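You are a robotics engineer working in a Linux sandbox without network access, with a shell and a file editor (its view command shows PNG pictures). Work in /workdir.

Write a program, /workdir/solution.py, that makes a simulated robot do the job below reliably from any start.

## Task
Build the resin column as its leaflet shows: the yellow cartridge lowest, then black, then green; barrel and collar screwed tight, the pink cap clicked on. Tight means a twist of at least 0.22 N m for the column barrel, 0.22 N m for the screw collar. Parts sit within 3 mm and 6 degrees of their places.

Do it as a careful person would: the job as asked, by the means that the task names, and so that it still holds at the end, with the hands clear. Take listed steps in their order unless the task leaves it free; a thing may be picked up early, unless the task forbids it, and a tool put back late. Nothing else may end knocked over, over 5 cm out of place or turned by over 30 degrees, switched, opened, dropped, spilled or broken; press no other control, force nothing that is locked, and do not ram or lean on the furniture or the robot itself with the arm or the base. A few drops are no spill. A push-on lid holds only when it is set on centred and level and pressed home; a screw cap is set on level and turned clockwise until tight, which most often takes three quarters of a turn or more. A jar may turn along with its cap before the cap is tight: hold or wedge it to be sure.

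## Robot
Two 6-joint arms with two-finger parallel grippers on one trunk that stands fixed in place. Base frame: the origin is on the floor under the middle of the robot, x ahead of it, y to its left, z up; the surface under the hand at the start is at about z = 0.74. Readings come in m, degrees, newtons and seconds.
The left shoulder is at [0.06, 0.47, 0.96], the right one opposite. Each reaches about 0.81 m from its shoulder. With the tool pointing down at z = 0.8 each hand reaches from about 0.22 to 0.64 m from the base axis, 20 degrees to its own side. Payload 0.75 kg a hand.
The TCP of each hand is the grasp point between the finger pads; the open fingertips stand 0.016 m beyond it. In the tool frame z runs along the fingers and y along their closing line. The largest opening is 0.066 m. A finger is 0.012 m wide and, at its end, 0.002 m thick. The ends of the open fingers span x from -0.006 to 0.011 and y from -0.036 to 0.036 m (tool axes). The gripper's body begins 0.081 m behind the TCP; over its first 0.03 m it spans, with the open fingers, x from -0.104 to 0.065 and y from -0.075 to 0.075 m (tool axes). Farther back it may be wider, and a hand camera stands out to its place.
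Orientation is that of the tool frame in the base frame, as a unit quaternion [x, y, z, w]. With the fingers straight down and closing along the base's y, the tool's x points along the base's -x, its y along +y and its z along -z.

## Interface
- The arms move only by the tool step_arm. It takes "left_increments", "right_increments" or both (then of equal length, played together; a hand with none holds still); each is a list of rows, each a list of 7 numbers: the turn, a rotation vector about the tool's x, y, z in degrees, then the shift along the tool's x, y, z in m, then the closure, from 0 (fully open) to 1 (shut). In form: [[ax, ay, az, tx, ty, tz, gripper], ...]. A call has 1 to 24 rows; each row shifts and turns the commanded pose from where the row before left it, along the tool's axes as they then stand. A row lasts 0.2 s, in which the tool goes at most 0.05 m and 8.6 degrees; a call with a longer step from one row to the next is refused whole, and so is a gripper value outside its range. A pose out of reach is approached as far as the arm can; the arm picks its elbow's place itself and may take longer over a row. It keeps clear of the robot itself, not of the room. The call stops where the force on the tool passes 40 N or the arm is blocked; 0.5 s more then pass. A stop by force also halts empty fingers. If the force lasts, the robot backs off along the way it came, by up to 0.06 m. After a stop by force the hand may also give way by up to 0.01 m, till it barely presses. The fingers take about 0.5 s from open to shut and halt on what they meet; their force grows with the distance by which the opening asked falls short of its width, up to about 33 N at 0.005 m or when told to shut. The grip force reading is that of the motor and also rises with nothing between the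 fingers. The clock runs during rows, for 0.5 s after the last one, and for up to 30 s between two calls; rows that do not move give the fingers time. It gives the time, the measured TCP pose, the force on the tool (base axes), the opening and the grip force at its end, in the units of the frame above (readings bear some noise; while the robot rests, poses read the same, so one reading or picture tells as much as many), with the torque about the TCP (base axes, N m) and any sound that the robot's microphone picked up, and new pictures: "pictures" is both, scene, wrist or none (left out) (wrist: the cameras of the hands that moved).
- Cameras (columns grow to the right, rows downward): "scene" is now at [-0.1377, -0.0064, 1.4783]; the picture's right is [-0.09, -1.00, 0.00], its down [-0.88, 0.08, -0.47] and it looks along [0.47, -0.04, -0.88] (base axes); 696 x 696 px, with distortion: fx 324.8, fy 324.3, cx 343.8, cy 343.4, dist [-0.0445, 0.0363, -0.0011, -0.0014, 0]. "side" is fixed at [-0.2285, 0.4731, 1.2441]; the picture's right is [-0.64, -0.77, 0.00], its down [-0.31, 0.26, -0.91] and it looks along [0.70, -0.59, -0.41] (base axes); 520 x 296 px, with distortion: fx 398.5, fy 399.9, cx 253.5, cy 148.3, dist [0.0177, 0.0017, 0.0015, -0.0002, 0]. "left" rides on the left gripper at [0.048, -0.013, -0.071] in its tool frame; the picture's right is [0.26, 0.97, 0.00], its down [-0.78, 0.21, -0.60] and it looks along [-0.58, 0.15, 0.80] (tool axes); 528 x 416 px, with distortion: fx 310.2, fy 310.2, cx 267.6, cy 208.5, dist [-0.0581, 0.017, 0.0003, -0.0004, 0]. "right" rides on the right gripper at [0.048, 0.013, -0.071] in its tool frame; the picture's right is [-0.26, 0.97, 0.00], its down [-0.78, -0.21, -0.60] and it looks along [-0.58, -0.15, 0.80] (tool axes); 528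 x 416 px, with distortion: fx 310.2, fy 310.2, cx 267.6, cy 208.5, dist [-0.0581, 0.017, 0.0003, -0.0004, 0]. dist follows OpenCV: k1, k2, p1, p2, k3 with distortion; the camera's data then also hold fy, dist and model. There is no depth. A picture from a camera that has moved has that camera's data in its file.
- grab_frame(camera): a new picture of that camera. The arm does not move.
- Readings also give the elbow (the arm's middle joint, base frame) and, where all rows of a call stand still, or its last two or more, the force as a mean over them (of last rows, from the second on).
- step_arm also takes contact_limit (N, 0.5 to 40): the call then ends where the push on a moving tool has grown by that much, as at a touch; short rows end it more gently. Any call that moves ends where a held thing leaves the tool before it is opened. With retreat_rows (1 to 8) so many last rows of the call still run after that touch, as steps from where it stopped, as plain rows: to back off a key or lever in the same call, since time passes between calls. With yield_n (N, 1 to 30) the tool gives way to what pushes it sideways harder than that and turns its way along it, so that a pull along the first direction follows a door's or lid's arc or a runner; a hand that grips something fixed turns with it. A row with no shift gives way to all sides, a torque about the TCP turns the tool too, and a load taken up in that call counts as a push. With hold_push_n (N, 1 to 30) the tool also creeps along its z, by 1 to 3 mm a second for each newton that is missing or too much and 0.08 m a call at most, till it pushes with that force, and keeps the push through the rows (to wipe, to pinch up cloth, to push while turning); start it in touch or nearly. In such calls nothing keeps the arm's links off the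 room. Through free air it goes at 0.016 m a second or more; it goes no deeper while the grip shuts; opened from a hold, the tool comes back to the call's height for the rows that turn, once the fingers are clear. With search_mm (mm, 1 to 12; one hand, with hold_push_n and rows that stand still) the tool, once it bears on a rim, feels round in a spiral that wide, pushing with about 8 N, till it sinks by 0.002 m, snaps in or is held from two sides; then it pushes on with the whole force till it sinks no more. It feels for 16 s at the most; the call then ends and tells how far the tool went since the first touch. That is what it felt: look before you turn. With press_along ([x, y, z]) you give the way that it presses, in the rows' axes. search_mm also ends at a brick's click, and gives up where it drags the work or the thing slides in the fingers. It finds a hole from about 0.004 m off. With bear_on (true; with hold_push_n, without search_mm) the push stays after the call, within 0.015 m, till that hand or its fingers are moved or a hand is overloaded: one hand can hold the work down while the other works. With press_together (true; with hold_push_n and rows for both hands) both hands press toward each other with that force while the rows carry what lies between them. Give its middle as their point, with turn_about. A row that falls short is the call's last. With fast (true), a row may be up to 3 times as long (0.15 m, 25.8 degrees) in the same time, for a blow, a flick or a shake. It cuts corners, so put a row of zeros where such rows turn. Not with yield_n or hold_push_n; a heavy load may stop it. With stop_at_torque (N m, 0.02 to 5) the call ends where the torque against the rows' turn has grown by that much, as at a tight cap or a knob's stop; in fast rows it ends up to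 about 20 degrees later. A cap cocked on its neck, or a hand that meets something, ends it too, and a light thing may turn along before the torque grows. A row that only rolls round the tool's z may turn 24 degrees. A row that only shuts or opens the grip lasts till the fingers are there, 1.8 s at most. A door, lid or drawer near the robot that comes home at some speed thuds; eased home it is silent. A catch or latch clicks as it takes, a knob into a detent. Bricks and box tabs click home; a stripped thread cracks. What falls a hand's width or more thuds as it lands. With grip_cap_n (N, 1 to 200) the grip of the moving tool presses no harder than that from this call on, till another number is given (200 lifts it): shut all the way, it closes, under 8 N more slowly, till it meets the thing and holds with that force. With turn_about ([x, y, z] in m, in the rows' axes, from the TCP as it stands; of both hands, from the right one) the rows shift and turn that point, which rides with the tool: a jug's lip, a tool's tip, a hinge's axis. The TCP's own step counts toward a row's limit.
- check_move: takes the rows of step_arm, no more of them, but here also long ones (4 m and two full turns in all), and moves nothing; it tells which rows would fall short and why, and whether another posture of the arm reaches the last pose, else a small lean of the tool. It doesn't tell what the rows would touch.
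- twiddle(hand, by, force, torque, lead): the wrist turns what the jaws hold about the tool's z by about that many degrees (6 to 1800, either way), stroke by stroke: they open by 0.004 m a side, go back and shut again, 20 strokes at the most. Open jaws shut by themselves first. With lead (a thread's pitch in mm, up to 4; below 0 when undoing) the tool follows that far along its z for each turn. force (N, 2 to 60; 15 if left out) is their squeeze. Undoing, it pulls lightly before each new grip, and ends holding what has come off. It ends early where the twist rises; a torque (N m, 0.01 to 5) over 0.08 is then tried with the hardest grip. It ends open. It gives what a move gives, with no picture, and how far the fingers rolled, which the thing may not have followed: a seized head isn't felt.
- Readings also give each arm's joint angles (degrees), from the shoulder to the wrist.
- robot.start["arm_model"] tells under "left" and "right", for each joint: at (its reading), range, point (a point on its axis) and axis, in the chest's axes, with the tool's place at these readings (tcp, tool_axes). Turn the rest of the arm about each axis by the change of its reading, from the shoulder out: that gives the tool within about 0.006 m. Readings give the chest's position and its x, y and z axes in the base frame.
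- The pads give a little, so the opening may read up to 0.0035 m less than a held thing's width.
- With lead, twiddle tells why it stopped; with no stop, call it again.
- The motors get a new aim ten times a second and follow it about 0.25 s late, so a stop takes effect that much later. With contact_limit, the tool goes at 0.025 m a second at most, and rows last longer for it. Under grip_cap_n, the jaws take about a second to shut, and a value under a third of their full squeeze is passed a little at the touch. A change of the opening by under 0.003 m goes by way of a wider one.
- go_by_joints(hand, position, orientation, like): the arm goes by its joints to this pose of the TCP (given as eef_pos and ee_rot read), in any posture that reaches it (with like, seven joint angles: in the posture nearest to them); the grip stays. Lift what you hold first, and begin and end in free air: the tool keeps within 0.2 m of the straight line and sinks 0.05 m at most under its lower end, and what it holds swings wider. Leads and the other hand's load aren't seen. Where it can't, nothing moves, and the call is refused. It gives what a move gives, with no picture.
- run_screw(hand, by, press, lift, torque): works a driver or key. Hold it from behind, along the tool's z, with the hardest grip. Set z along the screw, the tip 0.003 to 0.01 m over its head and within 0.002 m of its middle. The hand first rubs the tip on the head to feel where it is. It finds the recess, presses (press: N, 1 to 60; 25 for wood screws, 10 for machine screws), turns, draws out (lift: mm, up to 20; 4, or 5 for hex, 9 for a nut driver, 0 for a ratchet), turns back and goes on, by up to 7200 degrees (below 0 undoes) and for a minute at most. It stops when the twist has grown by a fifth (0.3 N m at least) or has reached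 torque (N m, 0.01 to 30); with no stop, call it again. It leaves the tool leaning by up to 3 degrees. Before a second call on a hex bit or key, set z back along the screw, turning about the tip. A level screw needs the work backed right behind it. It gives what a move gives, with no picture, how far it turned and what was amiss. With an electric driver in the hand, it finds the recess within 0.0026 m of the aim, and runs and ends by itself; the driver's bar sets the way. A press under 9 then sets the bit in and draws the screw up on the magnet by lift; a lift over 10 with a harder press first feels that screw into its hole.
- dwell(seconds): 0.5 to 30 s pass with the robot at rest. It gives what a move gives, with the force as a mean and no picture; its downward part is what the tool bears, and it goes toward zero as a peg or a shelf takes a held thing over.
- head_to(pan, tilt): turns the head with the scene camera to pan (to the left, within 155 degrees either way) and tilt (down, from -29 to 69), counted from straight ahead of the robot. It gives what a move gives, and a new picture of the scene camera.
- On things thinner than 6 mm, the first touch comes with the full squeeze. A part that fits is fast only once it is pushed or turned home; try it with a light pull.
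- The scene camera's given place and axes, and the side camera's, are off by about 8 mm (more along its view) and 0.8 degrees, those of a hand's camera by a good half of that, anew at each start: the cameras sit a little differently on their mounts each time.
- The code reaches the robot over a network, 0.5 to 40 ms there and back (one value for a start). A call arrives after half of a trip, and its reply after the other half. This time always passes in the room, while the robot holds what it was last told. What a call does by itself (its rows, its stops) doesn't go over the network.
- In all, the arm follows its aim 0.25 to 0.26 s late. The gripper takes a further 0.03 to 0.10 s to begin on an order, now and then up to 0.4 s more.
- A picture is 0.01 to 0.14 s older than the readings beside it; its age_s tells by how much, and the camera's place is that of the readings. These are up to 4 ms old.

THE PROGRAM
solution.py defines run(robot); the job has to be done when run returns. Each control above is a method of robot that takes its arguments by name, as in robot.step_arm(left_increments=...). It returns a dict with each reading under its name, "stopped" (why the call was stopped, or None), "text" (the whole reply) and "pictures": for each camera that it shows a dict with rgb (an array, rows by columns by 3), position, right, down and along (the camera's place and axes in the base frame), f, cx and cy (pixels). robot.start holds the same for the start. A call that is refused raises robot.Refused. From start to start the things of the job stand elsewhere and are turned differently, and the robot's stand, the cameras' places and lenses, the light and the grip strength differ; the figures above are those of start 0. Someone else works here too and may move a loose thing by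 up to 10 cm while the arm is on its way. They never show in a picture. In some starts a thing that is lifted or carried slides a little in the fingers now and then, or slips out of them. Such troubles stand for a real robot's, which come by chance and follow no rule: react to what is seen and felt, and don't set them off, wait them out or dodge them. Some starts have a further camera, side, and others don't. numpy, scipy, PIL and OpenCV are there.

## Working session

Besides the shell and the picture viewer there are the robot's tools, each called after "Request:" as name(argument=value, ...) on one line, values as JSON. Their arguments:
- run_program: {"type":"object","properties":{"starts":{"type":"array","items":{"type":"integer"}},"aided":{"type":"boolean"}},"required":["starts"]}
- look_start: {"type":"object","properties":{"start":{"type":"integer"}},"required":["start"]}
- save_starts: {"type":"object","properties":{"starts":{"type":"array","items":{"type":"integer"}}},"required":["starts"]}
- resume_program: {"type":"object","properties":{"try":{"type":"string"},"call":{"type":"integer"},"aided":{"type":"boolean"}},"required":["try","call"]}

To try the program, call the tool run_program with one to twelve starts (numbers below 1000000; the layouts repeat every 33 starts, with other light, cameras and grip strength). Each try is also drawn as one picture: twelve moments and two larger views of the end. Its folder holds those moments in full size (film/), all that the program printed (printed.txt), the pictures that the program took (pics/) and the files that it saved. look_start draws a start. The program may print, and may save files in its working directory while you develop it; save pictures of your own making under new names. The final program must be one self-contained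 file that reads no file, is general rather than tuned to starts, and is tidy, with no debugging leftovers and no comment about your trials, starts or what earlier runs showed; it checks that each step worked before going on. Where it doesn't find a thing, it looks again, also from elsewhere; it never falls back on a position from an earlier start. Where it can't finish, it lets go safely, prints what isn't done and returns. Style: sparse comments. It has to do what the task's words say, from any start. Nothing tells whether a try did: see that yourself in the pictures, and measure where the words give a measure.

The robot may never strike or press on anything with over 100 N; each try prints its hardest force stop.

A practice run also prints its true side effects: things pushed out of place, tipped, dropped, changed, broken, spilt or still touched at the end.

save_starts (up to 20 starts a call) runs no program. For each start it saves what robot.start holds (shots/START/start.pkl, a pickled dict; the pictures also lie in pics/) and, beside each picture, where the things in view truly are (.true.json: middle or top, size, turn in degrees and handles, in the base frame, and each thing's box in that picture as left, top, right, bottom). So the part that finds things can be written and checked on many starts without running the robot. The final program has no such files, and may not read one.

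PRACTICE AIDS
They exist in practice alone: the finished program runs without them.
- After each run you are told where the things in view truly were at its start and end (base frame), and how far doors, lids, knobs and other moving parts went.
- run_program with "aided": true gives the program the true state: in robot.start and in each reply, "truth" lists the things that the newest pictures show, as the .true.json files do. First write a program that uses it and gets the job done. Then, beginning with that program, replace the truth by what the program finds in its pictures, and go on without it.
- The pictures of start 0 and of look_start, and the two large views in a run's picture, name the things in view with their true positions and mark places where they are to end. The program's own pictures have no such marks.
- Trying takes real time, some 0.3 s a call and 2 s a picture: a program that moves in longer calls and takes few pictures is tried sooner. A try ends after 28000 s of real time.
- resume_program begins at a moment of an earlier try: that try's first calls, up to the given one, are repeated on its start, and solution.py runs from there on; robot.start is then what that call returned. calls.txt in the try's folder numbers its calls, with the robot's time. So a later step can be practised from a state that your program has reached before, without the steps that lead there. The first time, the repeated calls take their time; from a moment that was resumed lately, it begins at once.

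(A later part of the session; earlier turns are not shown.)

```bash
cd /workdir; ls runs | tail -4; grep -v "calib\|survey" runs/020_start35/log.txt | cut -c1-190
```

```text
020_start33
020_start35
020_start41
020_start48
[5 7]    REPLY None taken
[31 95] foot [471.3  177.44 745.7 ]
[31 95] plan large frit left Move(cost=np.float64(29.083631002141104), arm=None, tilt=10, azimuth=-30, spot=False, turn=np.float64(-35.42399684906188), sweep=0)
[32 98] seen large frit [368.77 290.73 755.19] [-0.87 -0.24 -0.51] 0.75 T[370, 285, 760] t0 z[758, 763] @32
[33 100] seen large frit [369.03 290.46 755.7 ] [ 0.26 -0.27  0.52] 0.61 T[370, 285, 760] t0 z[758, 763] @33
[35 103] at part 1 [ 0.28 -0.27  0.06 -0.08  0.02  0.19]
[37 107] in hand [ 0.31  0.12 -0.04  0.41  0.2   0.  ] 0.74 38.3 T[369, 284, 786] t0 z[784, 788] @37
[38 110] in hand [-0.14  0.1   0.1  -0.03  0.19 -0.  ] 0.68 38.3 T[467, 171, 823] t0 z[821, 826] @38
[38 110] target [0.02 0.03 0.37 0.01 0.01 0.11] 0.77
[39 112] in hand [ 0.03  0.08 -0.01 -0.12  0.08 -0.  ] 0.68 38.3 T[468, 171, 813] t0 z[811, 815] @39
[39 112] target [-0.23  0.11  0.36  0.01  0.01  0.05] 0.69
[41 115] hover 58.8 True 1 [-0.19  0.02 58.56  0.12 -0.34]
[42 116] released T[470, 171, 796] t0 z[794, 798] @42
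[43 118] after T[470, 171, 796] t0 z[794, 798] @43 T[470, 170, 777] t0 z[748, 806] @43
[43 118] plan seal ring left Move(cost=np.float64(20.06955943368356), arm=None, tilt=10, azimuth=-60, spot=False, turn=np.float64(-35.42399684906188), sweep=0)
[44 121] seen seal ring [373.67  61.2  754.34] [ 0.68  0.21 -1.86] 0.75 T[370, 55, 760] t0 z[758, 761] @44
[45 123] seen seal ring [373.91  61.   754.99] [ 0.24 -0.2   0.65] 0.58 T[370, 55, 760] t0 z[758, 761] @45
[46 125] at part 0 [ 0.68  0.12  0.31 -0.01  0.13 -0.09]
[48 129] in hand [0.61 0.19 0.41 0.24 0.25 0.  ] 0.58 38.5 T[370, 56, 781] t0 z[780, 783] @48
[49 132] in hand [ 0.32  0.1  -0.46 -0.1  -0.03 -0.  ] 0.55 38.5 T[468, 171, 820] t0 z[819, 822] @49
[49 132] target [ 0.47 -0.11  0.33  0.01  0.01  0.07] 0.75
[50 134] in hand [ 0.08  0.02 -0.03 -0.31 -0.18 -0.  ] 0.55 38.5 T[469, 171, 812] t0 z[811, 814] @50
[50 134] target [ 0.23 -0.05  0.34  0.02  0.02 -0.04] 0.65
[57 142] hover 58.8 True 6 [-0.5   0.09 58.76  0.21  0.03]
[58 144] released T[469, 171, 800] t0 z[798, 801] @58
[59 146] after T[469, 171, 800] t0 z[798, 801] @59 T[470, 170, 777] t0 z[748, 806] @59
[59 146] plan column barrel left Move(cost=np.float64(47.11194372981773), arm=None, tilt=10, azimuth=-15, spot=False, turn=np.float64(24.57600315093812), sweep=110)
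[60 149] seen column barrel [543.63 348.99 745.62] [-0.17 -0.52 -1.08] 0.66 T[545, 341, 802] t0 z[749, 855] @60
[61 150] seen column barrel [543.49 349.01 745.57] [-0.15  0.01 -0.05] 0.64 T[545, 341, 802] t0 z[749, 855] @61
[62 153] at part 0 [-0.42  0.16 -1.04 -0.01 -0.37 -0.13]
[64 156] in hand [ 0.04 -0.1   0.28 -0.28 -0.47  0.  ] 0.66 38.7 T[544, 341, 824] t0 z[770, 877] @64
[65 160] in hand [-0.67 -0.2   0.1  -0.13  0.34 -0.  ] 0.6 38.7 T[469, 169, 872] t0 z[819, 925] @65
[65 160] target [ 0.94 -0.17 -0.08 -0.01  0.    0.08] 0.82
[66 162] in hand [-0.87 -0.15  0.13 -0.07  0.52 -0.  ] 0.6 38.7 T[471, 170, 864] t0 z[811, 917] @66
[66 162] target [ 0.92 -0.19 -0.16 -0.01  0.    0.16] 0.84
[76 174] hover 59 True 9 [-0.7   0.12 58.92 -0.05  0.3 ]
[78 177] stroke 36.67 0.33 [-0.52  0.56 55.83  0.03 -0.23] [-0.03, -0.17, 0.05] [0.1, 0.5, -3.8] 39.3 T[470, 170, 858] t0 z[805, 911] @78 133.0 -90.0
[79 180] stroke 73.33 0.07 [-0.4   0.6  55.56 -0.01 -0.3 ] [0.18, 0.15, 0.0] [3.2, -2.2, 0.9] 39.3 T[470, 170, 858] t0 z[805, 911] @79 96.0 -90.0
[80 183] stroke 110.0 0.18 [-1.13  0.21 54.95 -0.05 -0.01] [-0.07, -0.22, 0.06] [-2.3, 0.6, -2.2] 38.9 T[470, 170, 858] t0 z[805, 911] @80 60.0 -90.0
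[84 194] stroke 146.67 0.43 [-0.2  -0.12 56.07 -0.12 -0.08] [0.03, -0.04, 0.06] [-1.3, 1.7, 0.4] 38.9 T[470, 170, 858] t0 z[804, 911] @84 24.0 -90.0
[85 197] stroke 183.33 -0.09 [-0.95  0.   55.5   0.03  0.04] [0.08, -0.23, 0.02] [-1.7, 0.8, 0.0] 38.9 T[470, 170, 857] t0 z[804, 910] @85 -14.0 -90.0
[86 200] stroke 220.0 -0.21 [-1.64  0.47 55.6   0.05 -0.25] [-0.07, -0.37, 0.06] [-4.8, 1.9, 0.1] 38.9 T[470, 170, 857] t0 z[804, 910] @86 -51.0 -90.0
[90 212] stroke 256.67 0.21 [-0.18  0.06 55.36 -0.15 -0.12] [0.05, -0.08, -0.01] [-1.2, 0.4, 0.2] 39.1 T[470, 170, 857] t0 z[804, 910] @90 -88.0 -90.0
[91 214] stroke 293.33 0.01 [-1.22 -0.06 55.09  0.13  0.01] [0.02, -0.16, 0.03] [-1.6, 1.3, -0.1] 39.1 T[470, 170, 857] t0 z[804, 910] @91 -125.0 -90.0
[92 217] stroke 330.0 0.05 [-1.19  0.39 54.49 -0.08 -0.14] [0.02, -0.23, 0.04] [-4.4, 2.6, -0.4] 39.1 T[470, 170, 857] t0 z[804, 910] @92 -162.0 -90.0
[96 228] stroke 366.67 0.2 [-0.12 -0.29 54.65 -0.14  0.04] [-0.09, -0.17, 0.03] [-1.5, 1.0, 0.3] 38.7 T[470, 170, 856] t0 z[803, 909] @96 162.0 -90.0
[97 231] stroke 403.33 0.29 [-1.41 -0.31 54.08  0.25 -0.02] [0.0, 0.21, 0.07] [5.0, -3.5, 1.8] 38.7 T[470, 170, 856] t0 z[803, 909] @97 125.0 -90.0
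[98 234] stroke 440.0 0.06 [-1.92 -0.06 53.57  0.14  0.04] [-0.02, -0.34, 0.04] [-3.2, 0.5, -0.6] 38.7 T[470, 170, 856] t0 z[803, 909] @98 87.0 -90.0
[102 246] stroke 476.67 0.16 [-0.26 -0.87 54.05  0.05  0.19] [0.19, -0.16, 0.03] [-1.0, 0.0, 0.3] 39.3 T[470, 170, 856] t0 z[803, 909] @102 50.0 -90.0
[103 248] stroke 513.33 0.19 [-0.77  0.31 53.77 -0.04 -0.19] [0.02, -0.22, 0.08] [-1.5, 0.1, -0.2] 39.3 T[470, 170, 856] t0 z[803, 909] @103 14.0 -90.0
[104 251] stroke 550.0 0.03 [-1.97 -0.14 53.46  0.19  0.03] [-0.01, -0.29, 0.05] [-5.2, 2.7, 0.7] 39.3 T[470, 170, 855] t0 z[802, 909] @104 -23.0 -90.0
[108 262] stroke 586.67 0.31 [-0.46 -0.42 53.33 -0.08  0.08] [-0.03, -0.21, 0.04] [-1.6, 0.7, -0.2] 39.5 T[470, 171, 855] t0 z[802, 908] @108 -60.0 -90.0
[109 265] stroke 623.33 0.05 [-1.49  0.17 52.97  0.18 -0.29] [-0.09, 0.17, 0.03] [0.5, 0.4, 1.5] 39.5 T[470, 171, 855] t0 z[802, 908] @109 -97.0 -90.0
[110 268] stroke 660.0 -0.15 [-1.66  0.42 52.87  0.   -0.19] [0.02, -0.05, -0.01] [-2.7, 0.6, 0.4] 39.5 T[470, 170, 855] t0 z[802, 908] @110 -134.0 -90.0
[114 279] stroke 696.67 0.55 [-0.49 -0.17 52.92 -0.02  0.05] [-0.12, -0.14, -0.01] [-2.4, 2.7, -0.7] 39.4 T[470, 171, 854] t0 z[801, 908] @114 -170.0 -90.0
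[115 282] stroke 733.33 0.56 [-1.41 -0.05 52.54  0.23 -0.01] [0.1, 0.18, 0.09] [1.6, -2.2, 3.1] 39.4 T[470, 171, 854] t0 z[801, 907] @115 154.0 -90.0
[116 285] stroke 770.0 0.72 [-2.03  2.19 50.06  0.47 -0.56] [-0.13, -0.15, 0.15] [-4.4, 2.4, 0.4] 39.3 T[470, 171, 854] t0 z[801, 907] @116 148.0 -90.0
[119 288] twist 0.25 0.47 [-1.34  1.85 49.75  0.23 -0.38] [0.08, 0.41, 0.11] [3.6, -2.4, 10.3] 38.2 T[470, 171, 854] t0 z[801, 907] @119 148.0 -90.0
[121 290] twist 0.35 0.71 [-1.09  1.94 49.75  0.11 -0.42] [-0.24, 0.22, 0.3] [1.4, 0.0, 7.9] 38.2 T[470, 171, 854] t0 z[801, 907] @121 147.0 -90.0
[123 293] twist 0.4 0.95 [-1.36  1.87 49.85  0.19 -0.37] [-0.22, 0.24, 0.34] [1.4, 0.5, 7.8] 38.2 T[470, 171, 854] t0 z[801, 907] @123 147.0 -90.0
[125 295] twist 0.4 1.27 [-1.09  1.94 49.85  0.06 -0.4 ] [-0.19, 0.25, 0.35] [1.7, 0.6, 7.2] 38.2 T[470, 171, 854] t0 z[801, 907] @125 147.0 -90.0
[127 297] released T[470, 171, 854] t0 z[801, 907] @127
[128 299] after T[470, 171, 854] t0 z[801, 907] @128 T[470, 171, 777] t0 z[748, 806] @128
[129 303] column [-0.15  0.51 -0.67 -0.01 -0.03  0.33] 0.74
[129 303] plan yellow cartridge left Move(cost=np.float64(4.251621407826133), arm=None, tilt=10, azimuth=-45, spot=False, turn=np.float64(-35.3874908959167), sweep=0)
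[130 306] seen yellow cartridge [348.09 131.48 745.36] [ 0.12  0.84 -0.34] 0.8 T[346, 126, 763] t0 z[748, 778] @130
[131 308] seen yellow cartridge [348.17 131.36 745.01] [ 0.07 -0.13 -0.35] 0.59 T[346, 126, 763] t0 z[748, 778] @131
[133 311] at part 1 [ 0.91 -0.63  0.38  0.22 -0.06  0.16]
[135 315] in hand [-0.9   0.22  1.21  0.13  0.39 -0.  ] 0.82 30.5 T[345, 126, 787] t0 z[771, 802] @135
[136 319] in hand [ 0.16  0.01 -0.26 -0.16  0.2   0.  ] 0.77 30.4 T[469, 173, 937] t0 z[922, 952] @136
[136 319] target [ 0.68 -0.28  0.14  0.01 -0.01 -0.  ] 0.59
[137 321] in hand [-0.02 -0.02 -0.   -0.04  0.05 -0.  ] 0.77 30.4 T[470, 172, 926] t0 z[911, 942] @137
[137 321] target [ 0.49 -0.19  0.18  0.   -0.01 -0.  ] 0.57
[142 327] hover 160.5 True 4 [ -0.51   0.5  160.92   0.37  -0.03]
[143 328] stir 0 [ -0.71  -0.36 156.43   0.01  -0.02] [-0.6, 1.1, -1.9] T[469, 171, 920] t0 z[905, 935] @143
[144 330] sink 151.43 [ -0.07  -0.25 152.55   0.    -0.04] [0.4, -0.8, -0.8] T[469, 171, 916] t0 z[900, 931] @144
[145 332] sink 147.55 [  0.41  -0.26 148.57   0.    -0.04] [4.0, -1.8, 0.6] T[470, 171, 912] t0 z[896, 927] @145
[146 334] sink 144 [  0.52  -0.17 144.68  -0.11  -0.07] [0.8, -0.4, 0.7] T[470, 170, 908] t1 z[893, 923] @146
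[147 335] released T[470, 171, 817] t0 z[801, 832] @147
[148 337] after T[470, 171, 817] t0 z[801, 832] @148 T[469, 171, 778] t0 z[748, 807] @148
[148 337] plan black cartridge left Move(cost=np.float64(3.3865524976935593), arm=None, tilt=10, azimuth=-60, spot=False, turn=np.float64(-35.3874908959167), sweep=0)
[149 341] seen black cartridge [277.64  66.93 736.95] [ 0.74  0.33 -0.75] 0.82 T[274, 62, 755] t0 z[740, 770] @149
[150 343] seen black cartridge [277.61  66.9  736.73] [-0.03 -0.03 -0.23] 0.76 T[274, 62, 755] t0 z[740, 770] @150
[151 345] at part 0 [-0.37  0.37  0.54 -0.09 -0.05  0.06]
[153 349] in hand [ 0.11  0.14  0.95 -0.19  0.19  0.  ] 0.77 30.8 T[273, 63, 778] t0 z[763, 793] @153
[154 353] in hand [-0.   -0.08  0.01 -0.2   0.06 -0.  ] 0.73 30.8 T[467, 172, 936] t0 z[921, 951] @154
[154 353] target [ 0.13 -0.41  0.25 -0.01  0.01 -0.  ] 0.59
[155 355] in hand [-0.01  0.   -0.03 -0.05  0.07 -0.  ] 0.74 30.8 T[469, 172, 927] t0 z[912, 942] @155
[155 355] target [ 0.1  -0.41  0.39 -0.01  0.   -0.  ] 0.59
[162 363] hover 160.5 True 6 [ -0.77   0.27 159.94   0.62   0.07]
[163 365] stir 0 [  0.83   0.16 156.12  -0.16  -0.15] [6.6, -4.3, 0.9] T[470, 171, 920] t1 z[904, 935] @163
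[164 367] sink 151.12 [  0.39  -0.29 151.35  -0.08  -0.01] [0.3, -0.1, -1.2] T[469, 170, 915] t0 z[900, 930] @164
[165 368] sink 146.35 [  1.13  -0.38 147.56  -0.19  -0.05] [3.3, -2.5, -0.8] T[469, 170, 911] t1 z[896, 926] @165
[166 370] sink 144 [  0.2   -0.15 144.87  -0.19  -0.05] [3.2, -3.2, 0.7] T[469, 171, 908] t1 z[893, 923] @166
[167 372] released T[469, 171, 847] t0 z[831, 862] @167
[168 374] after T[469, 171, 847] t0 z[831, 862] @168 T[469, 171, 778] t0 z[748, 807] @168
[168 374] plan green cartridge left Move(cost=np.float64(8.252440226254514), arm=None, tilt=10, azimuth=-60, spot=False, turn=np.float64(-35.3874908959167), sweep=0)
[169 377] seen green cartridge [369.62 191.09 745.73] [-0.49  1.12  0.03] 0.8 T[368, 185, 764] t0 z[749, 779] @169
[170 379] seen green cartridge [369.6  191.19 746.07] [-0.02  0.1   0.34] 0.77 T[368, 185, 764] t0 z[749, 779] @170
[171 381] at part 0 [ 0.64  0.39  0.74 -0.07  0.16 -0.16]
[173 386] in hand [ 0.03  0.22  0.43  0.28  0.11 -0.  ] 0.74 30.4 T[368, 186, 788] t1 z[772, 803] @173
[174 389] in hand [-0.02 -0.19 -1.61 -0.35  0.19 -0.  ] 0.75 30.3 T[468, 173, 935] t0 z[920, 950] @174
[174 389] target [ 0.41 -0.54  0.16 -0.01 -0.   -0.  ] 0.58
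[175 391] in hand [ 0.13  0.04 -0.22 -0.02  0.09 -0.  ] 0.76 30.3 T[470, 171, 927] t0 z[912, 942] @175
[175 391] target [ 0.38 -0.41  0.24 -0.02 -0.   -0.  ] 0.56
[181 398] hover 160.5 True 5 [ -0.81  -0.18 161.21   0.35  -0.06]
[182 400] stir 0 [  0.23  -0.06 154.54   0.29   0.16] [5.4, -4.4, -0.1] T[469, 171, 918] t0 z[903, 933] @182
[183 402] sink 149.54 [  0.42   0.26 149.65  -0.15   0.02] [-1.1, 0.8, 0.1] T[470, 171, 913] t1 z[898, 928] @183
[184 403] sink 144.65 [ -0.38   0.22 144.87  -0.01  -0.06] [2.0, -0.1, -0.6] T[469, 171, 908] t0 z[893, 923] @184
[185 405] sink 144 [ -0.25   0.09 143.58   0.1   -0.02] [0.7, -0.6, 0.9] T[469, 171, 907] t0 z[892, 922] @185
[186 406] released T[469, 171, 877] t0 z[861, 892] @186
[187 408] after T[469, 171, 877] t0 z[861, 892] @187 T[469, 171, 778] t0 z[748, 807] @187
[187 408] plan small frit left Move(cost=np.float64(33.705011585595805), arm=None, tilt=10, azimuth=-105, spot=False, turn=np.float64(-35.3874908959167), sweep=0)
[188 414] seen small frit [365.13 374.65 755.51] [-3.27 -1.32 -1.19] 0.77 T[369, 370, 761] t0 z[759, 763] @188
[189 416] seen small frit [365.15 374.46 755.75] [ 0.03 -0.18  0.24] 0.77 T[369, 370, 761] t0 z[759, 763] @189
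[193 422] at part 3 [-0.24  0.36  0.36 -0.18 -0.2   0.7 ]
[195 426] in hand [0.92 0.19 0.49 0.71 0.14 0.  ] 0.58 30.5 T[369, 369, 787] t3 z[784, 790] @195
[196 430] in hand [-0.06  0.21  0.05  0.83  0.62 -0.  ] 0.64 30.5 T[467, 172, 925] t2 z[922, 927] @196
[196 430] target [ 0.34 -0.19  0.28 -0.01 -0.01 -0.  ] 0.61
[197 432] in hand [-0.06  0.08  0.06  0.32  0.25  0.  ] 0.62 30.5 T[470, 171, 915] t1 z[913, 918] @197
[197 432] target [ 0.23 -0.1   0.54 -0.01 -0.02  0.  ] 0.6
[207 444] hover 159.8 True 9 [  0.45   0.07 160.24  -0.02  -0.75]
[208 446] released T[470, 171, 894] t0 z[891, 896] @208
[209 448] after T[470, 171, 894] t0 z[891, 896] @209 T[469, 171, 778] t0 z[748, 807] @209
[209 448] plan column head left Move(cost=np.float64(4.230852387010861), arm=None, tilt=10, azimuth=-30, spot=False, turn=np.float64(-35.3874908959167), sweep=0)
[210 451] seen column head [536.11 276.86 746.57] [-0.76  0.45  0.37] 0.69 T[536, 269, 770] t0 z[749, 791] @210
[211 453] seen column head [536.36 276.91 746.86] [0.24 0.05 0.29] 0.61 T[536, 269, 770] t0 z[749, 791] @211
[212 455] at part 0 [ 0.91  0.02 -0.27 -0.02  0.22  0.12]
[214 459] in hand [ 0.1   0.21  0.09  0.1  -0.5  -0.  ] 0.71 11.6 T[536, 270, 791] t0 z[770, 812] @214
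[215 463] in hand [ 0.19 -0.18 -0.02 -0.22 -0.3  -0.  ] 0.72 11.6 T[469, 171, 941] t1 z[919, 962] @215
[215 463] target [ 0.63 -0.42  0.26 -0.01 -0.01  0.  ] 0.6
[216 465] in hand [-0.03 -0.01 -0.02 -0.05  0.06 -0.  ] 0.73 11.6 T[469, 170, 933] t1 z[911, 954] @216
[216 465] target [ 0.7  -0.31  0.31 -0.   -0.02  0.  ] 0.57
[218 468] hover 160.5 True 1 [  0.49  -0.07 160.17  -0.18  -0.06]
[219 469] stir 0 [ -0.94  -0.13 155.21   0.29  -0.01] [2.6, -2.3, -0.7] T[469, 171, 924] t1 z[903, 946] @219
[220 471] sink 150.21 [  0.41  -0.15 150.62   0.04   0.03] [-1.1, 0.6, -1.5] T[470, 171, 920] t1 z[898, 941] @220
[221 473] sink 149 [ -0.25  -0.11 149.42   0.04   0.03] [-0.3, 0.7, -0.5] T[469, 171, 918] t1 z[897, 940] @221
[222 474] released T[469, 171, 918] t0 z[897, 939] @222
[223 476] after T[469, 171, 918] t0 z[897, 939] @223 T[469, 171, 777] t0 z[748, 806] @223
[223 476] plan screw collar left Move(cost=np.float64(60.86411190188768), arm=None, tilt=30, azimuth=-45, spot=False, turn=np.float64(24.6125091040833), sweep=110)
[224 480] seen screw collar [535.69  -0.59 746.2 ] [1.78 0.08 0.5 ] 0.74 T[530, -7, 758] t0 z[748, 768] @224
[225 481] seen screw collar [535.53  -0.29 746.4 ] [-0.16  0.3   0.2 ] 0.72 T[530, -7, 758] t0 z[748, 768] @225
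[226 484] at part 0 [-0.32 -0.35 -0.99 -0.07  0.08 -0.26]
[228 487] in hand [-0.16  0.11  0.3   0.17 -0.21 -0.  ] 0.77 50.1 T[529, -6, 778] t0 z[768, 788] @228
[229 493] in hand [-0.06 -0.02  0.08  0.07 -0.38  0.  ] 0.71 49.6 T[469, 170, 958] t1 z[948, 969] @229
[229 493] target [ 0.11  0.15  0.01  0.    0.   -0.  ] 0.53
[230 495] in hand [-0.06 -0.02  0.03 -0.09 -0.06 -0.  ] 0.71 49.6 T[468, 169, 939] t0 z[928, 949] @230
[230 495] target [ 0.03  0.14 -0.01  0.   -0.   -0.  ] 0.52
[235 501] hover 168.5 True 4 [  0.02   0.19 168.34   0.85   0.32]
[236 503] stir 0 [ -0.48  -0.03 162.08   0.49  -0.14] [4.1, -4.6, -0.3] T[469, 171, 919] t0 z[909, 929] @236
[242 510] hover 163.5 True 5 [ -0.11  -0.66 162.96   0.55   0.62]
[243 512] stir 0 [ -2.09   0.98 159.59   0.14  -0.21] [-2.3, 2.0, -1.1] T[467, 171, 917] t3 z[905, 929] @243
[244 516] stir 1 [ -1.23  -0.16 158.9    0.27  -0.12] [-0.1, -0.2, -0.9] T[468, 170, 916] t3 z[905, 928] @244
[245 517] sink 153.9 [ -0.38  -0.04 154.12   0.2    0.07] [-0.3, 0.0, -1.3] T[469, 171, 912] t4 z[900, 924] @245
[246 519] sink 149.12 [ -0.07  -0.07 152.63   0.2    0.07] [-2.1, 2.0, 3.1] T[469, 171, 910] t3 z[899, 922] @246
[248 523] stroke 36.67 0.08 [ -0.06  -0.2  151.4   -0.02   0.12] [-0.03, -0.08, -0.03] [-0.6, 1.0, 0.8] 49.9 T[469, 171, 909] t0 z[899, 919] @248 -180.0 -90.0
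[249 526] stroke 73.33 -0.19 [  0.14   0.25 150.93  -0.16  -0.01] [0.07, -0.15, 0.04] [-3.8, 1.7, 1.0] 49.9 T[470, 171, 909] t0 z[899, 919] @249 143.0 -90.0
[250 528] stroke 110.0 0.29 [ -0.65   0.18 150.69  -0.11   0.04] [0.08, -0.11, 0.09] [-1.1, -1.0, -2.1] 49.9 T[469, 171, 909] t0 z[899, 919] @250 107.0 -90.0
[254 540] stroke 146.67 0.7 [ -0.99   0.23 148.93   0.11  -0.09] [-0.03, -0.01, 0.03] [-0.5, 1.0, 0.7] 49.8 T[470, 171, 908] t0 z[898, 918] @254 70.0 -90.0
[255 543] stroke 183.33 -0.2 [ -0.48   0.85 148.78  -0.    -0.23] [0.17, 0.09, -0.03] [-0.2, 0.9, 0.8] 49.8 T[470, 171, 908] t0 z[898, 918] @255 32.0 -90.0
[256 545] stroke 220.0 0.07 [ -0.56   0.95 148.25  -0.03  -0.19] [-0.01, -0.28, 0.12] [-2.1, -0.1, 0.1] 49.8 T[469, 171, 908] t0 z[898, 918] @256 -4.0 -90.0
[260 557] stroke 256.67 0.2 [ -0.72  -0.05 148.34   0.16  -0.03] [0.23, 0.02, 0.05] [0.2, -1.7, 1.1] 50.3 T[470, 172, 908] t0 z[898, 918] @260 -41.0 -90.0
[261 560] stroke 293.33 -0.32 [ -0.66   1.02 148.17  -0.11  -0.37] [-0.13, -0.18, 0.03] [-2.3, 1.0, 0.3] 50.3 T[470, 172, 908] t0 z[898, 918] @261 -79.0 -90.0
[262 562] stroke 330.0 -0.09 [ -1.     1.25 147.64  -0.12  -0.31] [0.03, -0.19, 0.11] [-3.7, 1.6, -0.4] 50.3 T[469, 172, 907] t0 z[897, 918] @262 -115.0 -90.0
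[266 574] stroke 366.67 -0.29 [ -0.7    0.36 147.72   0.23  -0.1 ] [0.11, -0.2, -0.02] [-1.6, 1.3, 0.3] 50.2 T[469, 172, 907] t0 z[897, 917] @266 -153.0 -90.0
[267 576] stroke 403.33 -0.38 [ -0.4    0.83 147.27   0.05  -0.3 ] [0.09, -0.23, 0.03] [-0.5, 0.3, -0.1] 50.1 T[470, 172, 907] t0 z[897, 917] @267 169.0 -90.0
[268 579] stroke 440.0 -0.02 [ -0.82   1.05 146.64  -0.05  -0.14] [0.02, -0.01, 0.03] [-2.5, 1.5, 0.0] 50.1 T[470, 172, 907] t0 z[897, 917] @268 132.0 -90.0
[272 591] stroke 476.67 0.54 [ -0.63   0.2  146.9    0.18  -0.05] [0.17, 0.17, 0.13] [0.9, 0.3, 2.9] 50.4 T[470, 172, 907] t0 z[897, 917] @272 96.0 -90.0
[273 593] stroke 513.33 -0.45 [ -0.11   0.93 146.76  -0.04  -0.32] [0.07, -0.25, -0.01] [-1.9, 1.9, 0.1] 50.4 T[470, 172, 906] t0 z[896, 916] @273 58.0 -90.0
[274 596] stroke 550.0 -0.01 [ -0.4    1.59 146.21  -0.14  -0.07] [0.01, -0.23, 0.13] [-1.9, 1.0, -0.8] 50.4 T[469, 172, 906] t0 z[896, 916] @274 21.0 -90.0
[278 608] stroke 586.67 -0.02 [ -0.85   0.59 146.59   0.26  -0.1 ] [0.24, 0.04, 0.13] [-2.1, 0.9, 3.8] 50.4 T[469, 172, 906] t0 z[896, 916] @278 -16.0 -90.0
[279 610] stroke 623.33 -0.42 [ -0.68   1.17 146.54  -0.04  -0.19] [-0.06, -0.28, 0.13] [-2.8, 1.8, 0.3] 50.4 T[470, 172, 906] t0 z[896, 916] @279 -54.0 -90.0
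[280 613] stroke 660.0 -0.14 [ -0.73   1.62 145.89  -0.13  -0.21] [-0.03, -0.28, 0.12] [-5.0, 0.9, 0.0] 50.4 T[470, 172, 906] t0 z[896, 916] @280 -90.0 -90.0
[284 624] stroke 696.67 -0.05 [ -1.16   0.53 146.09   0.15  -0.08] [0.16, 0.19, 0.03] [-1.3, 0.3, 1.7] 50.6 T[470, 172, 906] t0 z[896, 916] @284 -129.0 -90.0
[285 627] stroke 733.33 0.24 [ -0.69   0.52 144.45   0.23  -0.21] [-0.08, -0.21, 0.08] [-0.9, 0.8, 0.5] 50.4 T[469, 172, 905] t0 z[895, 915] @285 -155.0 -90.0
[286 630] stroke 770.0 0.59 [ -1.05   1.86 142.01   0.43  -0.85] [0.01, -0.12, 0.21] [-2.1, 1.3, -4.6] 50.1 T[469, 172, 905] t0 z[895, 915] @286 -156.0 -90.0
[289 633] twist 0.25 0.24 [ -1.05   2.06 141.9    0.3   -0.99] [0.01, 0.47, -0.08] [3.9, -1.8, 7.8] 50.0 T[469, 172, 905] t0 z[895, 915] @289 -156.0 -90.0
[291 635] twist 0.35 0.32 [ -1.14   2.1  141.9    0.28  -1.  ] [-0.05, 0.29, 0.25] [1.2, -1.2, 7.4] 50.0 T[469, 172, 905] t0 z[895, 915] @291 -156.0 -90.0
[293 638] twist 0.4 0.35 [ -0.89   1.99 141.8    0.12  -0.91] [-0.05, 0.56, 0.07] [4.5, -1.6, 8.7] 50.0 T[469, 172, 905] t0 z[895, 915] @293 -156.0 -90.0
[295 640] twist 0.4 0.51 [ -0.88   1.99 141.7    0.08  -0.9 ] [-0.01, 0.57, 0.1] [5.0, -1.4, 8.7] 50.0 T[469, 172, 905] t0 z[895, 915] @295 -156.0 -90.0
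[301 653] stroke 806.67 0.65 [ -0.32  -2.09 144.09   0.43   0.38] [0.18, 0.03, 0.21] [6.6, -5.9, 0.0] 50.4 T[468, 171, 905] t0 z[895, 915] @301 -160.0 -92.0
[304 656] twist 0.25 -0.0 [ -0.27  -2.1  143.8    0.3    0.43] [-0.14, 0.13, 0.13] [4.4, -3.8, 5.7] 49.2 T[468, 171, 905] t0 z[895, 915] @304 -160.0 -92.0
[306 659] twist 0.35 0.11 [ -0.31  -2.08 143.79   0.38   0.35] [-0.2, 0.06, 0.18] [4.3, -3.6, 7.1] 49.2 T[468, 171, 905] t0 z[895, 915] @306 -160.0 -92.0
[308 661] twist 0.4 0.36 [ -0.34  -2.11 143.8    0.41   0.39] [-0.31, 0.05, 0.12] [4.3, -1.7, 6.4] 49.2 T[468, 171, 905] t0 z[895, 915] @308 -160.0 -92.0
[310 663] twist 0.4 0.58 [ -0.34  -2.09 143.7    0.38   0.34] [-0.08, 0.11, 0.24] [4.9, -2.9, 7.4] 49.2 T[468, 171, 905] t0 z[895, 915] @310 -161.0 -92.0
[313 668] stroke 843.33 0.22 [-11.04  -6.98 145.27   1.11   0.4 ] [-0.22, -0.01, 0.25] [-0.9, -5.1, 0.6] 49.2 T[457, 169, 906] t1 z[896, 917] @313 -175.0 -105.0
[316 671] twist 0.25 2.42 [-16.58  -9.71 143.73  -0.03  -0.09] [0.16, -0.1, 0.07] [3.6, -4.3, 2.7] 48.5 T[453, 165, 905] t0 z[895, 915] @316 -178.0 -107.0
[318 674] twist 0.35 2.79 [-16.95  -9.9  143.72  -0.22  -0.17] [-0.15, 0.03, 0.22] [1.6, -1.1, 3.9] 48.5 T[453, 164, 905] t0 z[895, 915] @318 -178.0 -108.0
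[320 676] twist 0.4 3.14 [-17.07  -9.94 143.72  -0.31  -0.2 ] [-0.21, 0.01, 0.2] [2.4, -1.8, 3.7] 48.5 T[453, 164, 905] t0 z[895, 915] @320 -178.0 -108.0
[322 678] twist 0.4 3.25 [-16.94 -10.07 143.62  -0.5   -0.18] [-0.15, 0.55, 0.09] [5.6, -3.4, 7.1] 48.5 T[453, 164, 905] t0 z[895, 915] @322 -179.0 -108.0
[325 683] stroke 880.0 -1.09 [-20.85  -9.63 145.14   1.17  -0.12] [-0.06, 0.16, 0.18] [-3.6, -4.0, -0.9] 45.6 T[455, 173, 908] t3 z[896, 920] @325 -179.0 -108.0
[328 686] twist 0.25 2.65 [-28.85 -12.87 143.09   0.06  -0.03] [0.18, 0.03, -0.11] [3.7, -7.8, 2.0] 44.8 T[450, 167, 906] t1 z[896, 917] @328 178.0 -110.0
[330 688] twist 0.35 4.12 [-33.22 -14.5  142.07  -0.48  -0.07] [0.05, 0.46, -0.05] [3.2, -4.3, 5.8] 44.8 T[447, 164, 905] t0 z[895, 916] @330 177.0 -112.0
[332 691] twist 0.4 4.06 [-33.06 -14.64 141.85  -0.73  -0.04] [0.05, 0.7, -0.02] [6.0, -3.4, 7.9] 44.8 T[448, 164, 905] t0 z[895, 916] @332 177.0 -112.0
[334 693] twist 0.4 4.22 [-33.   -14.78 141.75  -0.76  -0.02] [0.07, 0.73, -0.01] [5.3, -4.6, 8.5] 44.8 T[448, 164, 905] t0 z[895, 915] @334 177.0 -112.0
[340 706]    REPLY stopped in row 9 (left hand): the held thing left the tool; the commanded pose is now the measured one stopped in row 9 (left hand): the held thing left the tool; the comm
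[340 706] Traceback (most recent call last):
  File "solution.py", line 1144, in run
    job.install(part)
    ~~~~~~~~~~~^^^^^^
  File "solution.py", line 1047, in install
    return self.assemble(part, move)
           ~~~~~~~~~~~~~^^^^^^^^^^^^
  File "solution.py", line 1021, in assemble
    self.screw(arm, move)
    ~~~~~~~~~~^^^^^^^^^^^
  File "solution.py", line 965, in screw
    arm.follow([self.goal(arm, z - a / 180, -a) for a in np.linspace(start, done, 9)[1:]], push=3, look=True)
    ~~~~~~~~~~^^^^^^^^^^^^^^^^^^^^^^^^^^^^^^^^^^^^^^^^^^^^^^^^^^^^^^^^^^^^^^^^^^^^^^^^^^^^^^^^^^^^^^^^^^^^^^^
  File "solution.py", line 1104, in _logged
    r = _follow(self, poses, *a, **kw)
  File "solution.py", line 462, in follow
    return self.play(targets + targets[-1:] + [path[-1]], look, **options)
           ~~~~~~~~~^^^^^^^^^^^^^^^^^^^^^^^^^^^^^^^^^^^^^^^^^^^^^^^^^^^^^^
  File "solution.py", line 452, in play
    return self.send(rows, look, **options)
           ~~~~~~~~~^^^^^^^^^^^^^^^^^^^^^^^
  File "solution.py", line 439, in send
    raise Stopped(self.reply['stopped'])
<run_path>.Stopped: stopped in row 9 (left hand): the held thing left the tool; the commanded pose is now the measured one
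```

```bash
cd /workdir; for s in 33 48 41; do echo == $s; grep "twist\|stroke 7\|stroke 8\|stroke 69\|column \[" runs/020_start$s/log.txt | head -34 | sed 's/T\[[^]]*\] t/t/; s/@[0-9]*//' | cut -c1-150; done
```

```text
== 33
[166 360] stroke 690.0 0.02 [-1.12  0.72 53.27 -0.02 -0.29] [0.09, -0.16, 0.03] [-3.3, 4.5, -3.0] 39.3 t0 z[802, 908]  124.0 -90.0
[167 363] stroke 720.0 -0.29 [-1.6   1.28 53.03  0.09 -0.45] [-0.15, -0.23, 0.06] [-10.2, 10.3, -4.5] 39.3 t0 z[802, 908]  94.0 -90.0
[172 374] stroke 750.0 1.03 [-1.1  -1.12 52.24  0.3   0.48] [-0.08, 0.33, 0.11] [3.7, -3.2, 0.8] 39.6 t0 z[801, 907]  85.0 -90.0
[173 377] stroke 780.0 0.11 [-1.34 -0.51 50.32  0.2  -0.11] [-0.01, 0.22, -0.04] [1.5, -2.1, -1.6] 39.1 t0 z[801, 907]  84.0 -90.0
[177 387] stroke 810.0 0.81 [-1.22 -0.58 50.62  0.28  0.28] [-0.05, -0.16, 0.16] [-1.4, -0.5, -1.8] 39.4 t0 z[801, 907]  83.0 -91.0
[180 390] twist 0.25 0.22 [-1.46  0.13 50.61  0.24  0.08] [-0.26, -0.22, 0.19] [-1.0, 0.5, 4.1] 38.9 t0 z[801, 907]  83.0 -91.0
[182 392] twist 0.35 0.32 [-1.4   0.33 50.5   0.23  0.05] [-0.11, 0.33, 0.11] [7.5, -7.6, 7.8] 38.9 t0 z[801, 907]  83.0 -91.0
[184 394] twist 0.4 0.46 [-1.13  0.35 50.52  0.09  0.03] [-0.07, 0.24, 0.23] [4.3, -3.2, 7.9] 38.9 t0 z[801, 907]  83.0 -91.0
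[186 397] twist 0.4 0.62 [-0.79  0.21 50.53 -0.04  0.11] [-0.13, 0.28, 0.09] [6.1, -6.1, 8.1] 38.9 t0 z[801, 907]  83.0 -91.0
[189 401] stroke 840.0 0.15 [-2.49  1.2  50.3   0.59 -0.31] [-0.18, -0.15, 0.18] [-10.4, 9.8, -8.0] 39.4 t0 z[802, 908]  83.0 -91.0
[192 404] twist 0.25 0.48 [-1.91  1.89 50.11  0.18 -0.53] [-0.02, 0.37, -0.04] [6.6, -7.2, 10.4] 38.9 t0 z[802, 908]  83.0 -91.0
[194 407] twist 0.35 0.62 [-1.56  2.22 49.62  0.04 -0.52] [0.16, 0.37, 0.07] [7.4, -7.1, 10.4] 38.8 t0 z[801, 907]  83.0 -91.0
[196 409] twist 0.4 1.05 [-1.81  2.31 49.57  0.1  -0.53] [0.18, 0.35, 0.13] [8.2, -7.4, 10.4] 38.8 t0 z[801, 907]  83.0 -91.0
[198 411] twist 0.4 1.19 [-1.98  2.53 49.77  0.02 -0.65] [-0.39, 0.13, 0.3] [-2.1, 2.5, 5.0] 38.8 t0 z[801, 907]  82.0 -91.0
[205 424] stroke 870.0 0.82 [-0.69 -1.18 51.24  0.23  0.41] [0.18, -0.07, 0.17] [-0.2, 0.7, -0.3] 39.4 t0 z[801, 907]  82.0 -91.0
[208 427] twist 0.25 0.28 [-1.38 -0.5  51.48  0.4   0.12] [-0.12, 0.0, 0.14] [-0.7, 0.6, 6.4] 39.1 t0 z[801, 907]  82.0 -91.0
[210 429] twist 0.35 0.43 [-1.33 -0.44 51.47  0.37  0.09] [-0.05, 0.34, 0.16] [4.9, -5.2, 8.6] 39.1 t0 z[801, 907]  82.0 -91.0
[212 432] twist 0.4 0.53 [-1.32 -0.37 51.57  0.37  0.06] [-0.27, 0.07, 0.21] [-0.4, 1.5, 5.1] 39.1 t0 z[801, 908]  82.0 -91.0
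[214 434] twist 0.4 0.67 [-1.4  -0.26 51.46  0.34  0.03] [-0.18, 0.3, 0.13] [3.5, -4.4, 7.3] 39.1 t0 z[801, 907]  82.0 -91.0
[226 454] twist 0.25 0.23 [ 1.49 -3.37 51.82 -0.11  0.76] [0.14, -0.11, 0.23] [0.8, -1.1, 7.4] 38.6 t0 z[801, 907]  80.0 -92.0
[228 457] twist 0.35 0.24 [ 1.36 -3.32 51.72 -0.11  0.76] [0.07, 0.27, 0.25] [4.9, -5.3, 9.4] 38.6 t0 z[801, 907]  80.0 -92.0
[230 459] twist 0.4 0.37 [ 1.72 -3.25 51.64 -0.25  0.74] [0.1, 0.34, 0.15] [7.1, -7.4, 11.5] 38.6 t0 z[801, 907]  80.0 -92.0
[232 461] twist 0.4 0.47 [ 1.72 -3.18 51.73 -0.25  0.7 ] [-0.04, 0.25, 0.15] [3.8, -4.1, 9.0] 38.6 t0 z[801, 907]  79.0 -92.0
== 48
[86 187] stroke 80.0 -0.35 [-0.29  0.21 56.41 -0.02 -0.22] [0.18, 0.09, -0.08] [6.4, -5.7, 3.9] 39.4 t0 z[805, 911]  -130.0 -90.0
[124 292] stroke 720.0 -0.33 [-2.97 -0.95 52.85  0.26 -0.49] [0.2, 0.08, -0.02] [-1.0, 0.7, 0.6] 39.1 t0 z[801, 907]  -54.0 -90.0
[128 303] stroke 760.0 0.84 [-3.21 -0.65 50.38  0.73  0.09] [0.01, -0.2, 0.25] [-3.6, 3.2, -0.1] 39.3 t0 z[801, 907]  -71.0 -90.0
[131 306] twist 0.25 0.2 [-3.52 -0.37 50.38  0.78 -0.13] [-0.26, -0.15, 0.16] [-1.6, 2.3, 4.3] 39.1 t0 z[801, 907]  -71.0 -90.0
[133 308] twist 0.35 0.47 [-3.62 -0.31 50.31  0.76 -0.07] [-0.01, 0.09, 0.25] [4.7, -3.3, 6.9] 39.1 t0 z[801, 907]  -72.0 -90.0
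[135 311] twist 0.4 0.57 [-3.16 -0.1  50.19  0.59 -0.16] [-0.33, -0.12, 0.26] [0.6, -0.8, 6.1] 39.1 t0 z[801, 907]  -72.0 -91.0
[137 313] twist 0.4 0.82 [-3.17 -0.13 50.3   0.54 -0.21] [-0.09, 0.31, 0.19] [2.5, -1.1, 7.1] 39.1 t0 z[801, 907]  -72.0 -91.0
[140 318] stroke 800.0 0.21 [-2.64 -0.39 50.33  0.16 -0.33] [-0.08, -0.27, 0.19] [-6.5, 3.9, 0.8] 39.3 t0 z[801, 907]  -74.0 -92.0
[143 321] twist 0.25 0.13 [-2.4  -0.51 50.13 -0.01 -0.27] [-0.32, 0.19, 0.14] [3.5, -3.1, 6.3] 38.4 t0 z[801, 907]  -74.0 -92.0
[145 323] twist 0.35 0.24 [-2.02 -0.35 50.02 -0.21 -0.29] [-0.05, 0.5, 0.08] [12.0, -9.8, 10.3] 38.4 t0 z[801, 907]  -74.0 -92.0
[147 325] twist 0.4 0.34 [-1.63 -0.3  50.   -0.41 -0.32] [-0.02, 0.47, 0.15] [10.9, -9.4, 9.6] 38.4 t0 z[801, 907]  -74.0 -92.0
[149 328] twist 0.4 0.53 [-1.83 -0.17 50.1  -0.37 -0.39] [-0.34, 0.12, 0.35] [-6.4, 4.3, 3.3] 38.4 t0 z[801, 907]  -74.0 -92.0
[153 335] column [-1.59  2.29 -0.3   0.03 -0.03 -1.08] 0.79
[347 737] stroke 690.0 -0.08 [  0.27  -0.25 145.93  -0.19  -0.07] [0.2, -0.08, 0.07] [-0.2, -1.5, -1.3] 50.4 t0 z[895, 916]  86.0 -92.0
[348 740] stroke 720.0 -0.11 [ -0.14  -0.96 145.83  -0.26  -0.01] [0.07, 0.03, 0.02] [2.7, 3.2, -0.9] 50.4 t0 z[895, 915]  56.0 -92.0
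[353 751] stroke 750.0 0.41 [ -0.91   0.21 142.84   0.51  -0.  ] [0.12, -0.19, 0.03] [-2.2, -2.7, -3.6] 50.6 t0 z[895, 915]  45.0 -92.0
[354 753] stroke 780.0 -0.07 [ -1.44   2.23 141.78   0.39  -0.6 ] [-0.02, -0.05, 0.0] [-5.3, -8.3, -5.6] 50.5 t0 z[895, 915]  44.0 -92.0
[358 764] stroke 810.0 0.46 [ -1.27   0.29 141.93   0.66   0.03] [0.22, -0.09, 0.1] [-1.0, -2.1, -4.8] 50.2 t0 z[895, 916]  43.0 -92.0
[359 766] stroke 840.0 -0.05 [ -1.01   0.97 140.76   0.59  -0.54] [0.12, -0.03, 0.1] [-0.5, -1.7, -2.0] 50.2 t0 z[895, 915]  42.0 -92.0
[363 776] stroke 870.0 0.54 [ -0.51   0.15 142.25   0.56   0.29] [0.22, -0.06, 0.18] [-0.7, -1.3, -3.2] 50.3 t0 z[895, 915]  41.0 -92.0
[366 779] twist 0.25 0.28 [ -0.58  -0.01 141.9    0.67   0.32] [-0.04, 0.02, 0.14] [1.7, 1.3, 6.3] 49.7 t0 z[895, 915]  41.0 -92.0
[368 782] twist 0.35 0.43 [ -0.61   0.04 141.9    0.81   0.06] [-0.12, -0.43, -0.02] [-3.1, -2.9, 5.2] 49.7 t0 z[895, 915]  41.0 -92.0
[370 784] twist 0.4 0.43 [ -0.61   0.04 141.8    0.81   0.06] [-0.43, -0.1, 0.07] [2.8, 3.6, 7.8] 49.7 t0 z[895, 915]  41.0 -92.0
[372 786] twist 0.4 0.46 [ -0.74   0.09 141.89   0.9   -0.06] [-0.4, -0.13, 0.09] [3.1, 4.7, 6.4] 49.7 t0 z[895, 915]  41.0 -92.0
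== 41
[93 196] stroke 73.33 -0.25 [-0.63  1.2  55.8   0.   -0.33] [0.06, -0.18, 0.03] [-3.3, 2.4, -6.1] 39.2 t0 z[805, 911]  38.0 -90.0
[135 301] stroke 696.67 0.14 [-0.78  0.74 53.19  0.11 -0.23] [-0.11, -0.21, 0.01] [-4.2, 4.8, -6.3] 39.6 t0 z[802, 908]  130.0 -90.0
[136 304] stroke 733.33 1.16 [-1.43  0.83 51.73  0.36 -0.16] [-0.02, -0.11, 0.2] [-1.4, 1.0, -1.8] 39.0 t0 z[801, 907]  108.0 -90.0
[139 307] twist 0.25 0.01 [-1.31  0.94 51.33  0.36 -0.18] [-0.11, 0.25, 0.06] [3.5, -2.1, 6.5] 38.8 t0 z[801, 907]  108.0 -90.0
[141 310] twist 0.35 0.57 [-1.23  0.86 51.42  0.21 -0.12] [-0.01, 0.24, 0.23] [4.4, -4.1, 7.2] 38.9 t0 z[801, 907]  107.0 -90.0
[143 312] twist 0.4 0.81 [-1.02  1.07 51.32  0.11 -0.22] [0.06, 0.2, 0.28] [5.3, -4.2, 7.9] 38.9 t0 z[801, 907]  107.0 -90.0
[145 314] twist 0.4 1.06 [-0.8   0.95 51.31 -0.01 -0.16] [0.03, 0.28, 0.25] [4.5, -4.1, 8.0] 38.9 t0 z[801, 907]  107.0 -90.0
[148 319] stroke 770.0 0.62 [-1.28  2.15 50.38  0.36 -0.56] [0.08, 0.06, 0.08] [-1.4, 1.1, -4.4] 39.0 t0 z[801, 907]  106.0 -90.0
[152 330] stroke 806.67 1.5 [-1.8  -0.02 49.68  0.61 -0.03] [0.02, 0.25, 0.23] [5.4, -5.6, 1.1] 39.6 t0 z[801, 907]  105.0 -91.0
[155 333] twist 0.25 0.25 [-1.55 -0.35 49.35  0.52  0.08] [-0.22, 0.04, 0.15] [0.6, -0.4, 7.5] 39.1 t0 z[801, 907]  105.0 -91.0
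[157 335] twist 0.35 0.63 [-1.61 -0.49 49.24  0.54  0.15] [-0.03, -0.14, 0.32] [0.3, -0.6, 7.2] 39.1 t0 z[801, 907]  105.0 -91.0
[159 338] twist 0.4 0.98 [-1.26 -0.51 49.12  0.41  0.15] [0.08, -0.07, 0.38] [4.4, -3.4, 9.7] 39.1 t0 z[801, 907]  105.0 -91.0
[161 340] twist 0.4 1.21 [-1.26 -0.55 49.12  0.4   0.12] [0.01, 0.25, 0.32] [2.2, -2.6, 10.6] 39.1 t0 z[801, 907]  104.0 -91.0
[165 346] column [ 0.02  0.88 -0.43 -0.05  0.03 -0.52] 0.79
[309 616] stroke 73.33 0.01 [  0.42   0.51 150.59  -0.02  -0.02] [-0.02, -0.17, 0.04] [-1.8, 0.9, 1.4] 50.5 t0 z[899, 919]  -68.0 -91.0
[346 717] stroke 696.67 -0.05 [ -0.35   0.43 145.92  -0.06   0.03] [0.07, -0.24, 0.03] [-2.7, 2.0, 1.3] 49.6 t0 z[895, 915]  26.0 -91.0
[347 720] stroke 733.33 1.07 [ -0.94   0.62 145.37   0.51  -0.05] [-0.11, -0.11, 0.2] [-5.9, 5.7, -6.9] 50.5 t0 z[895, 916]  -4.0 -91.0
[350 723] twist 0.25 0.3 [ -0.54   0.71 144.57   0.3   -0.07] [-0.11, 0.16, 0.17] [1.2, -1.4, 5.1] 50.0 t0 z[895, 915]  -4.0 -91.0
[352 725] twist 0.35 0.95 [ -0.45   0.78 144.57   0.15  -0.19] [-0.08, 0.21, 0.21] [1.1, -0.8, 6.6] 50.0 t0 z[895, 915]  -5.0 -91.0
[354 728] twist 0.4 1.6 [ -0.34   0.81 144.37  -0.08  -0.23] [-0.11, 0.17, 0.23] [0.3, -0.6, 6.8] 50.0 t0 z[895, 915]  -5.0 -91.0
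[356 730] twist 0.4 2.09 [ -0.46   0.89 144.48  -0.21  -0.35] [-0.17, 0.14, 0.21] [-3.1, 2.5, 5.2] 50.0 t0 z[895, 915]  -6.0 -91.0
[359 734] stroke 770.0 0.47 [ -0.21   2.21 142.25   0.31  -0.5 ] [-0.1, -0.08, 0.07] [-5.8, 4.3, -5.7] 50.3 t0 z[895, 915]  -7.0 -91.0
[363 746] stroke 806.67 1.5 [ -0.82   0.3  141.98   0.48  -0.07] [0.0, -0.21, 0.23] [-0.2, -0.6, 0.5] 50.3 t0 z[895, 915]  -8.0 -91.0
[366 749] twist 0.25 0.16 [ -1.17   0.38 141.58   0.56  -0.17] [-0.24, 0.01, 0.11] [1.2, 0.2, 4.8] 49.9 t0 z[895, 915]  -9.0 -92.0
[368 751] twist 0.35 0.74 [ -0.97   0.48 141.67   0.53  -0.24] [-0.17, -0.09, 0.25] [0.5, 0.3, 5.7] 49.9 t0 z[895, 915]  -9.0 -92.0
[370 753] twist 0.4 1.21 [ -0.87   0.5  141.56   0.5   -0.29] [-0.03, 0.29, 0.22] [4.0, -4.8, 10.6] 49.9 t0 z[895, 915]  -10.0 -92.0
[372 756] twist 0.4 1.8 [ -0.9    0.48 141.64   0.51  -0.25] [-0.1, 0.1, 0.25] [0.5, -0.5, 7.4] 49.9 t0 z[895, 915]  -10.0 -92.0
[375 760] stroke 843.33 0.77 [ -1.6    1.58 141.44   0.57  -0.56] [0.05, 0.03, 0.15] [-2.8, 1.6, 0.0] 49.9 t0 z[895, 915]  -11.0 -92.0
[378 764] twist 0.25 0.15 [ -1.34   1.39 141.22   0.38  -0.42] [0.08, 0.42, 0.08] [6.9, -5.0, 10.4] 49.4 t0 z[895, 915]  -11.0 -92.0
[380 766] twist 0.35 0.41 [ -1.47   1.37 141.21   0.42  -0.35] [0.01, 0.39, 0.19] [5.3, -4.7, 8.8] 49.4 t0 z[895, 915]  -11.0 -92.0
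[382 769] twist 0.4 0.72 [ -1.52   1.43 141.32   0.31  -0.44] [0.01, 0.44, 0.2] [5.3, -3.7, 8.7] 49.4 t0 z[895, 915]  -12.0 -92.0
[384 771] twist 0.4 1.08 [ -1.55   1.4  141.31   0.35  -0.38] [-0.15, 0.36, 0.18] [2.5, -0.9, 7.3] 49.4 t0 z[895, 915]  -12.0 -92.0
[387 776] stroke 880.0 0.26 [ -1.35   1.15 141.85   0.45  -0.59] [-0.09, -0.13, 0.17] [-9.0, 7.0, -2.5] 50.7 t0 z[895, 915]  -12.0 -92.0
[390 779] twist 0.25 0.47 [ -1.24   1.33 141.39   0.07  -0.92] [-0.18, 0.05, 0.15] [-3.7, 2.7, 3.5] 49.8 t0 z[895, 915]  -12.0 -92.0
```

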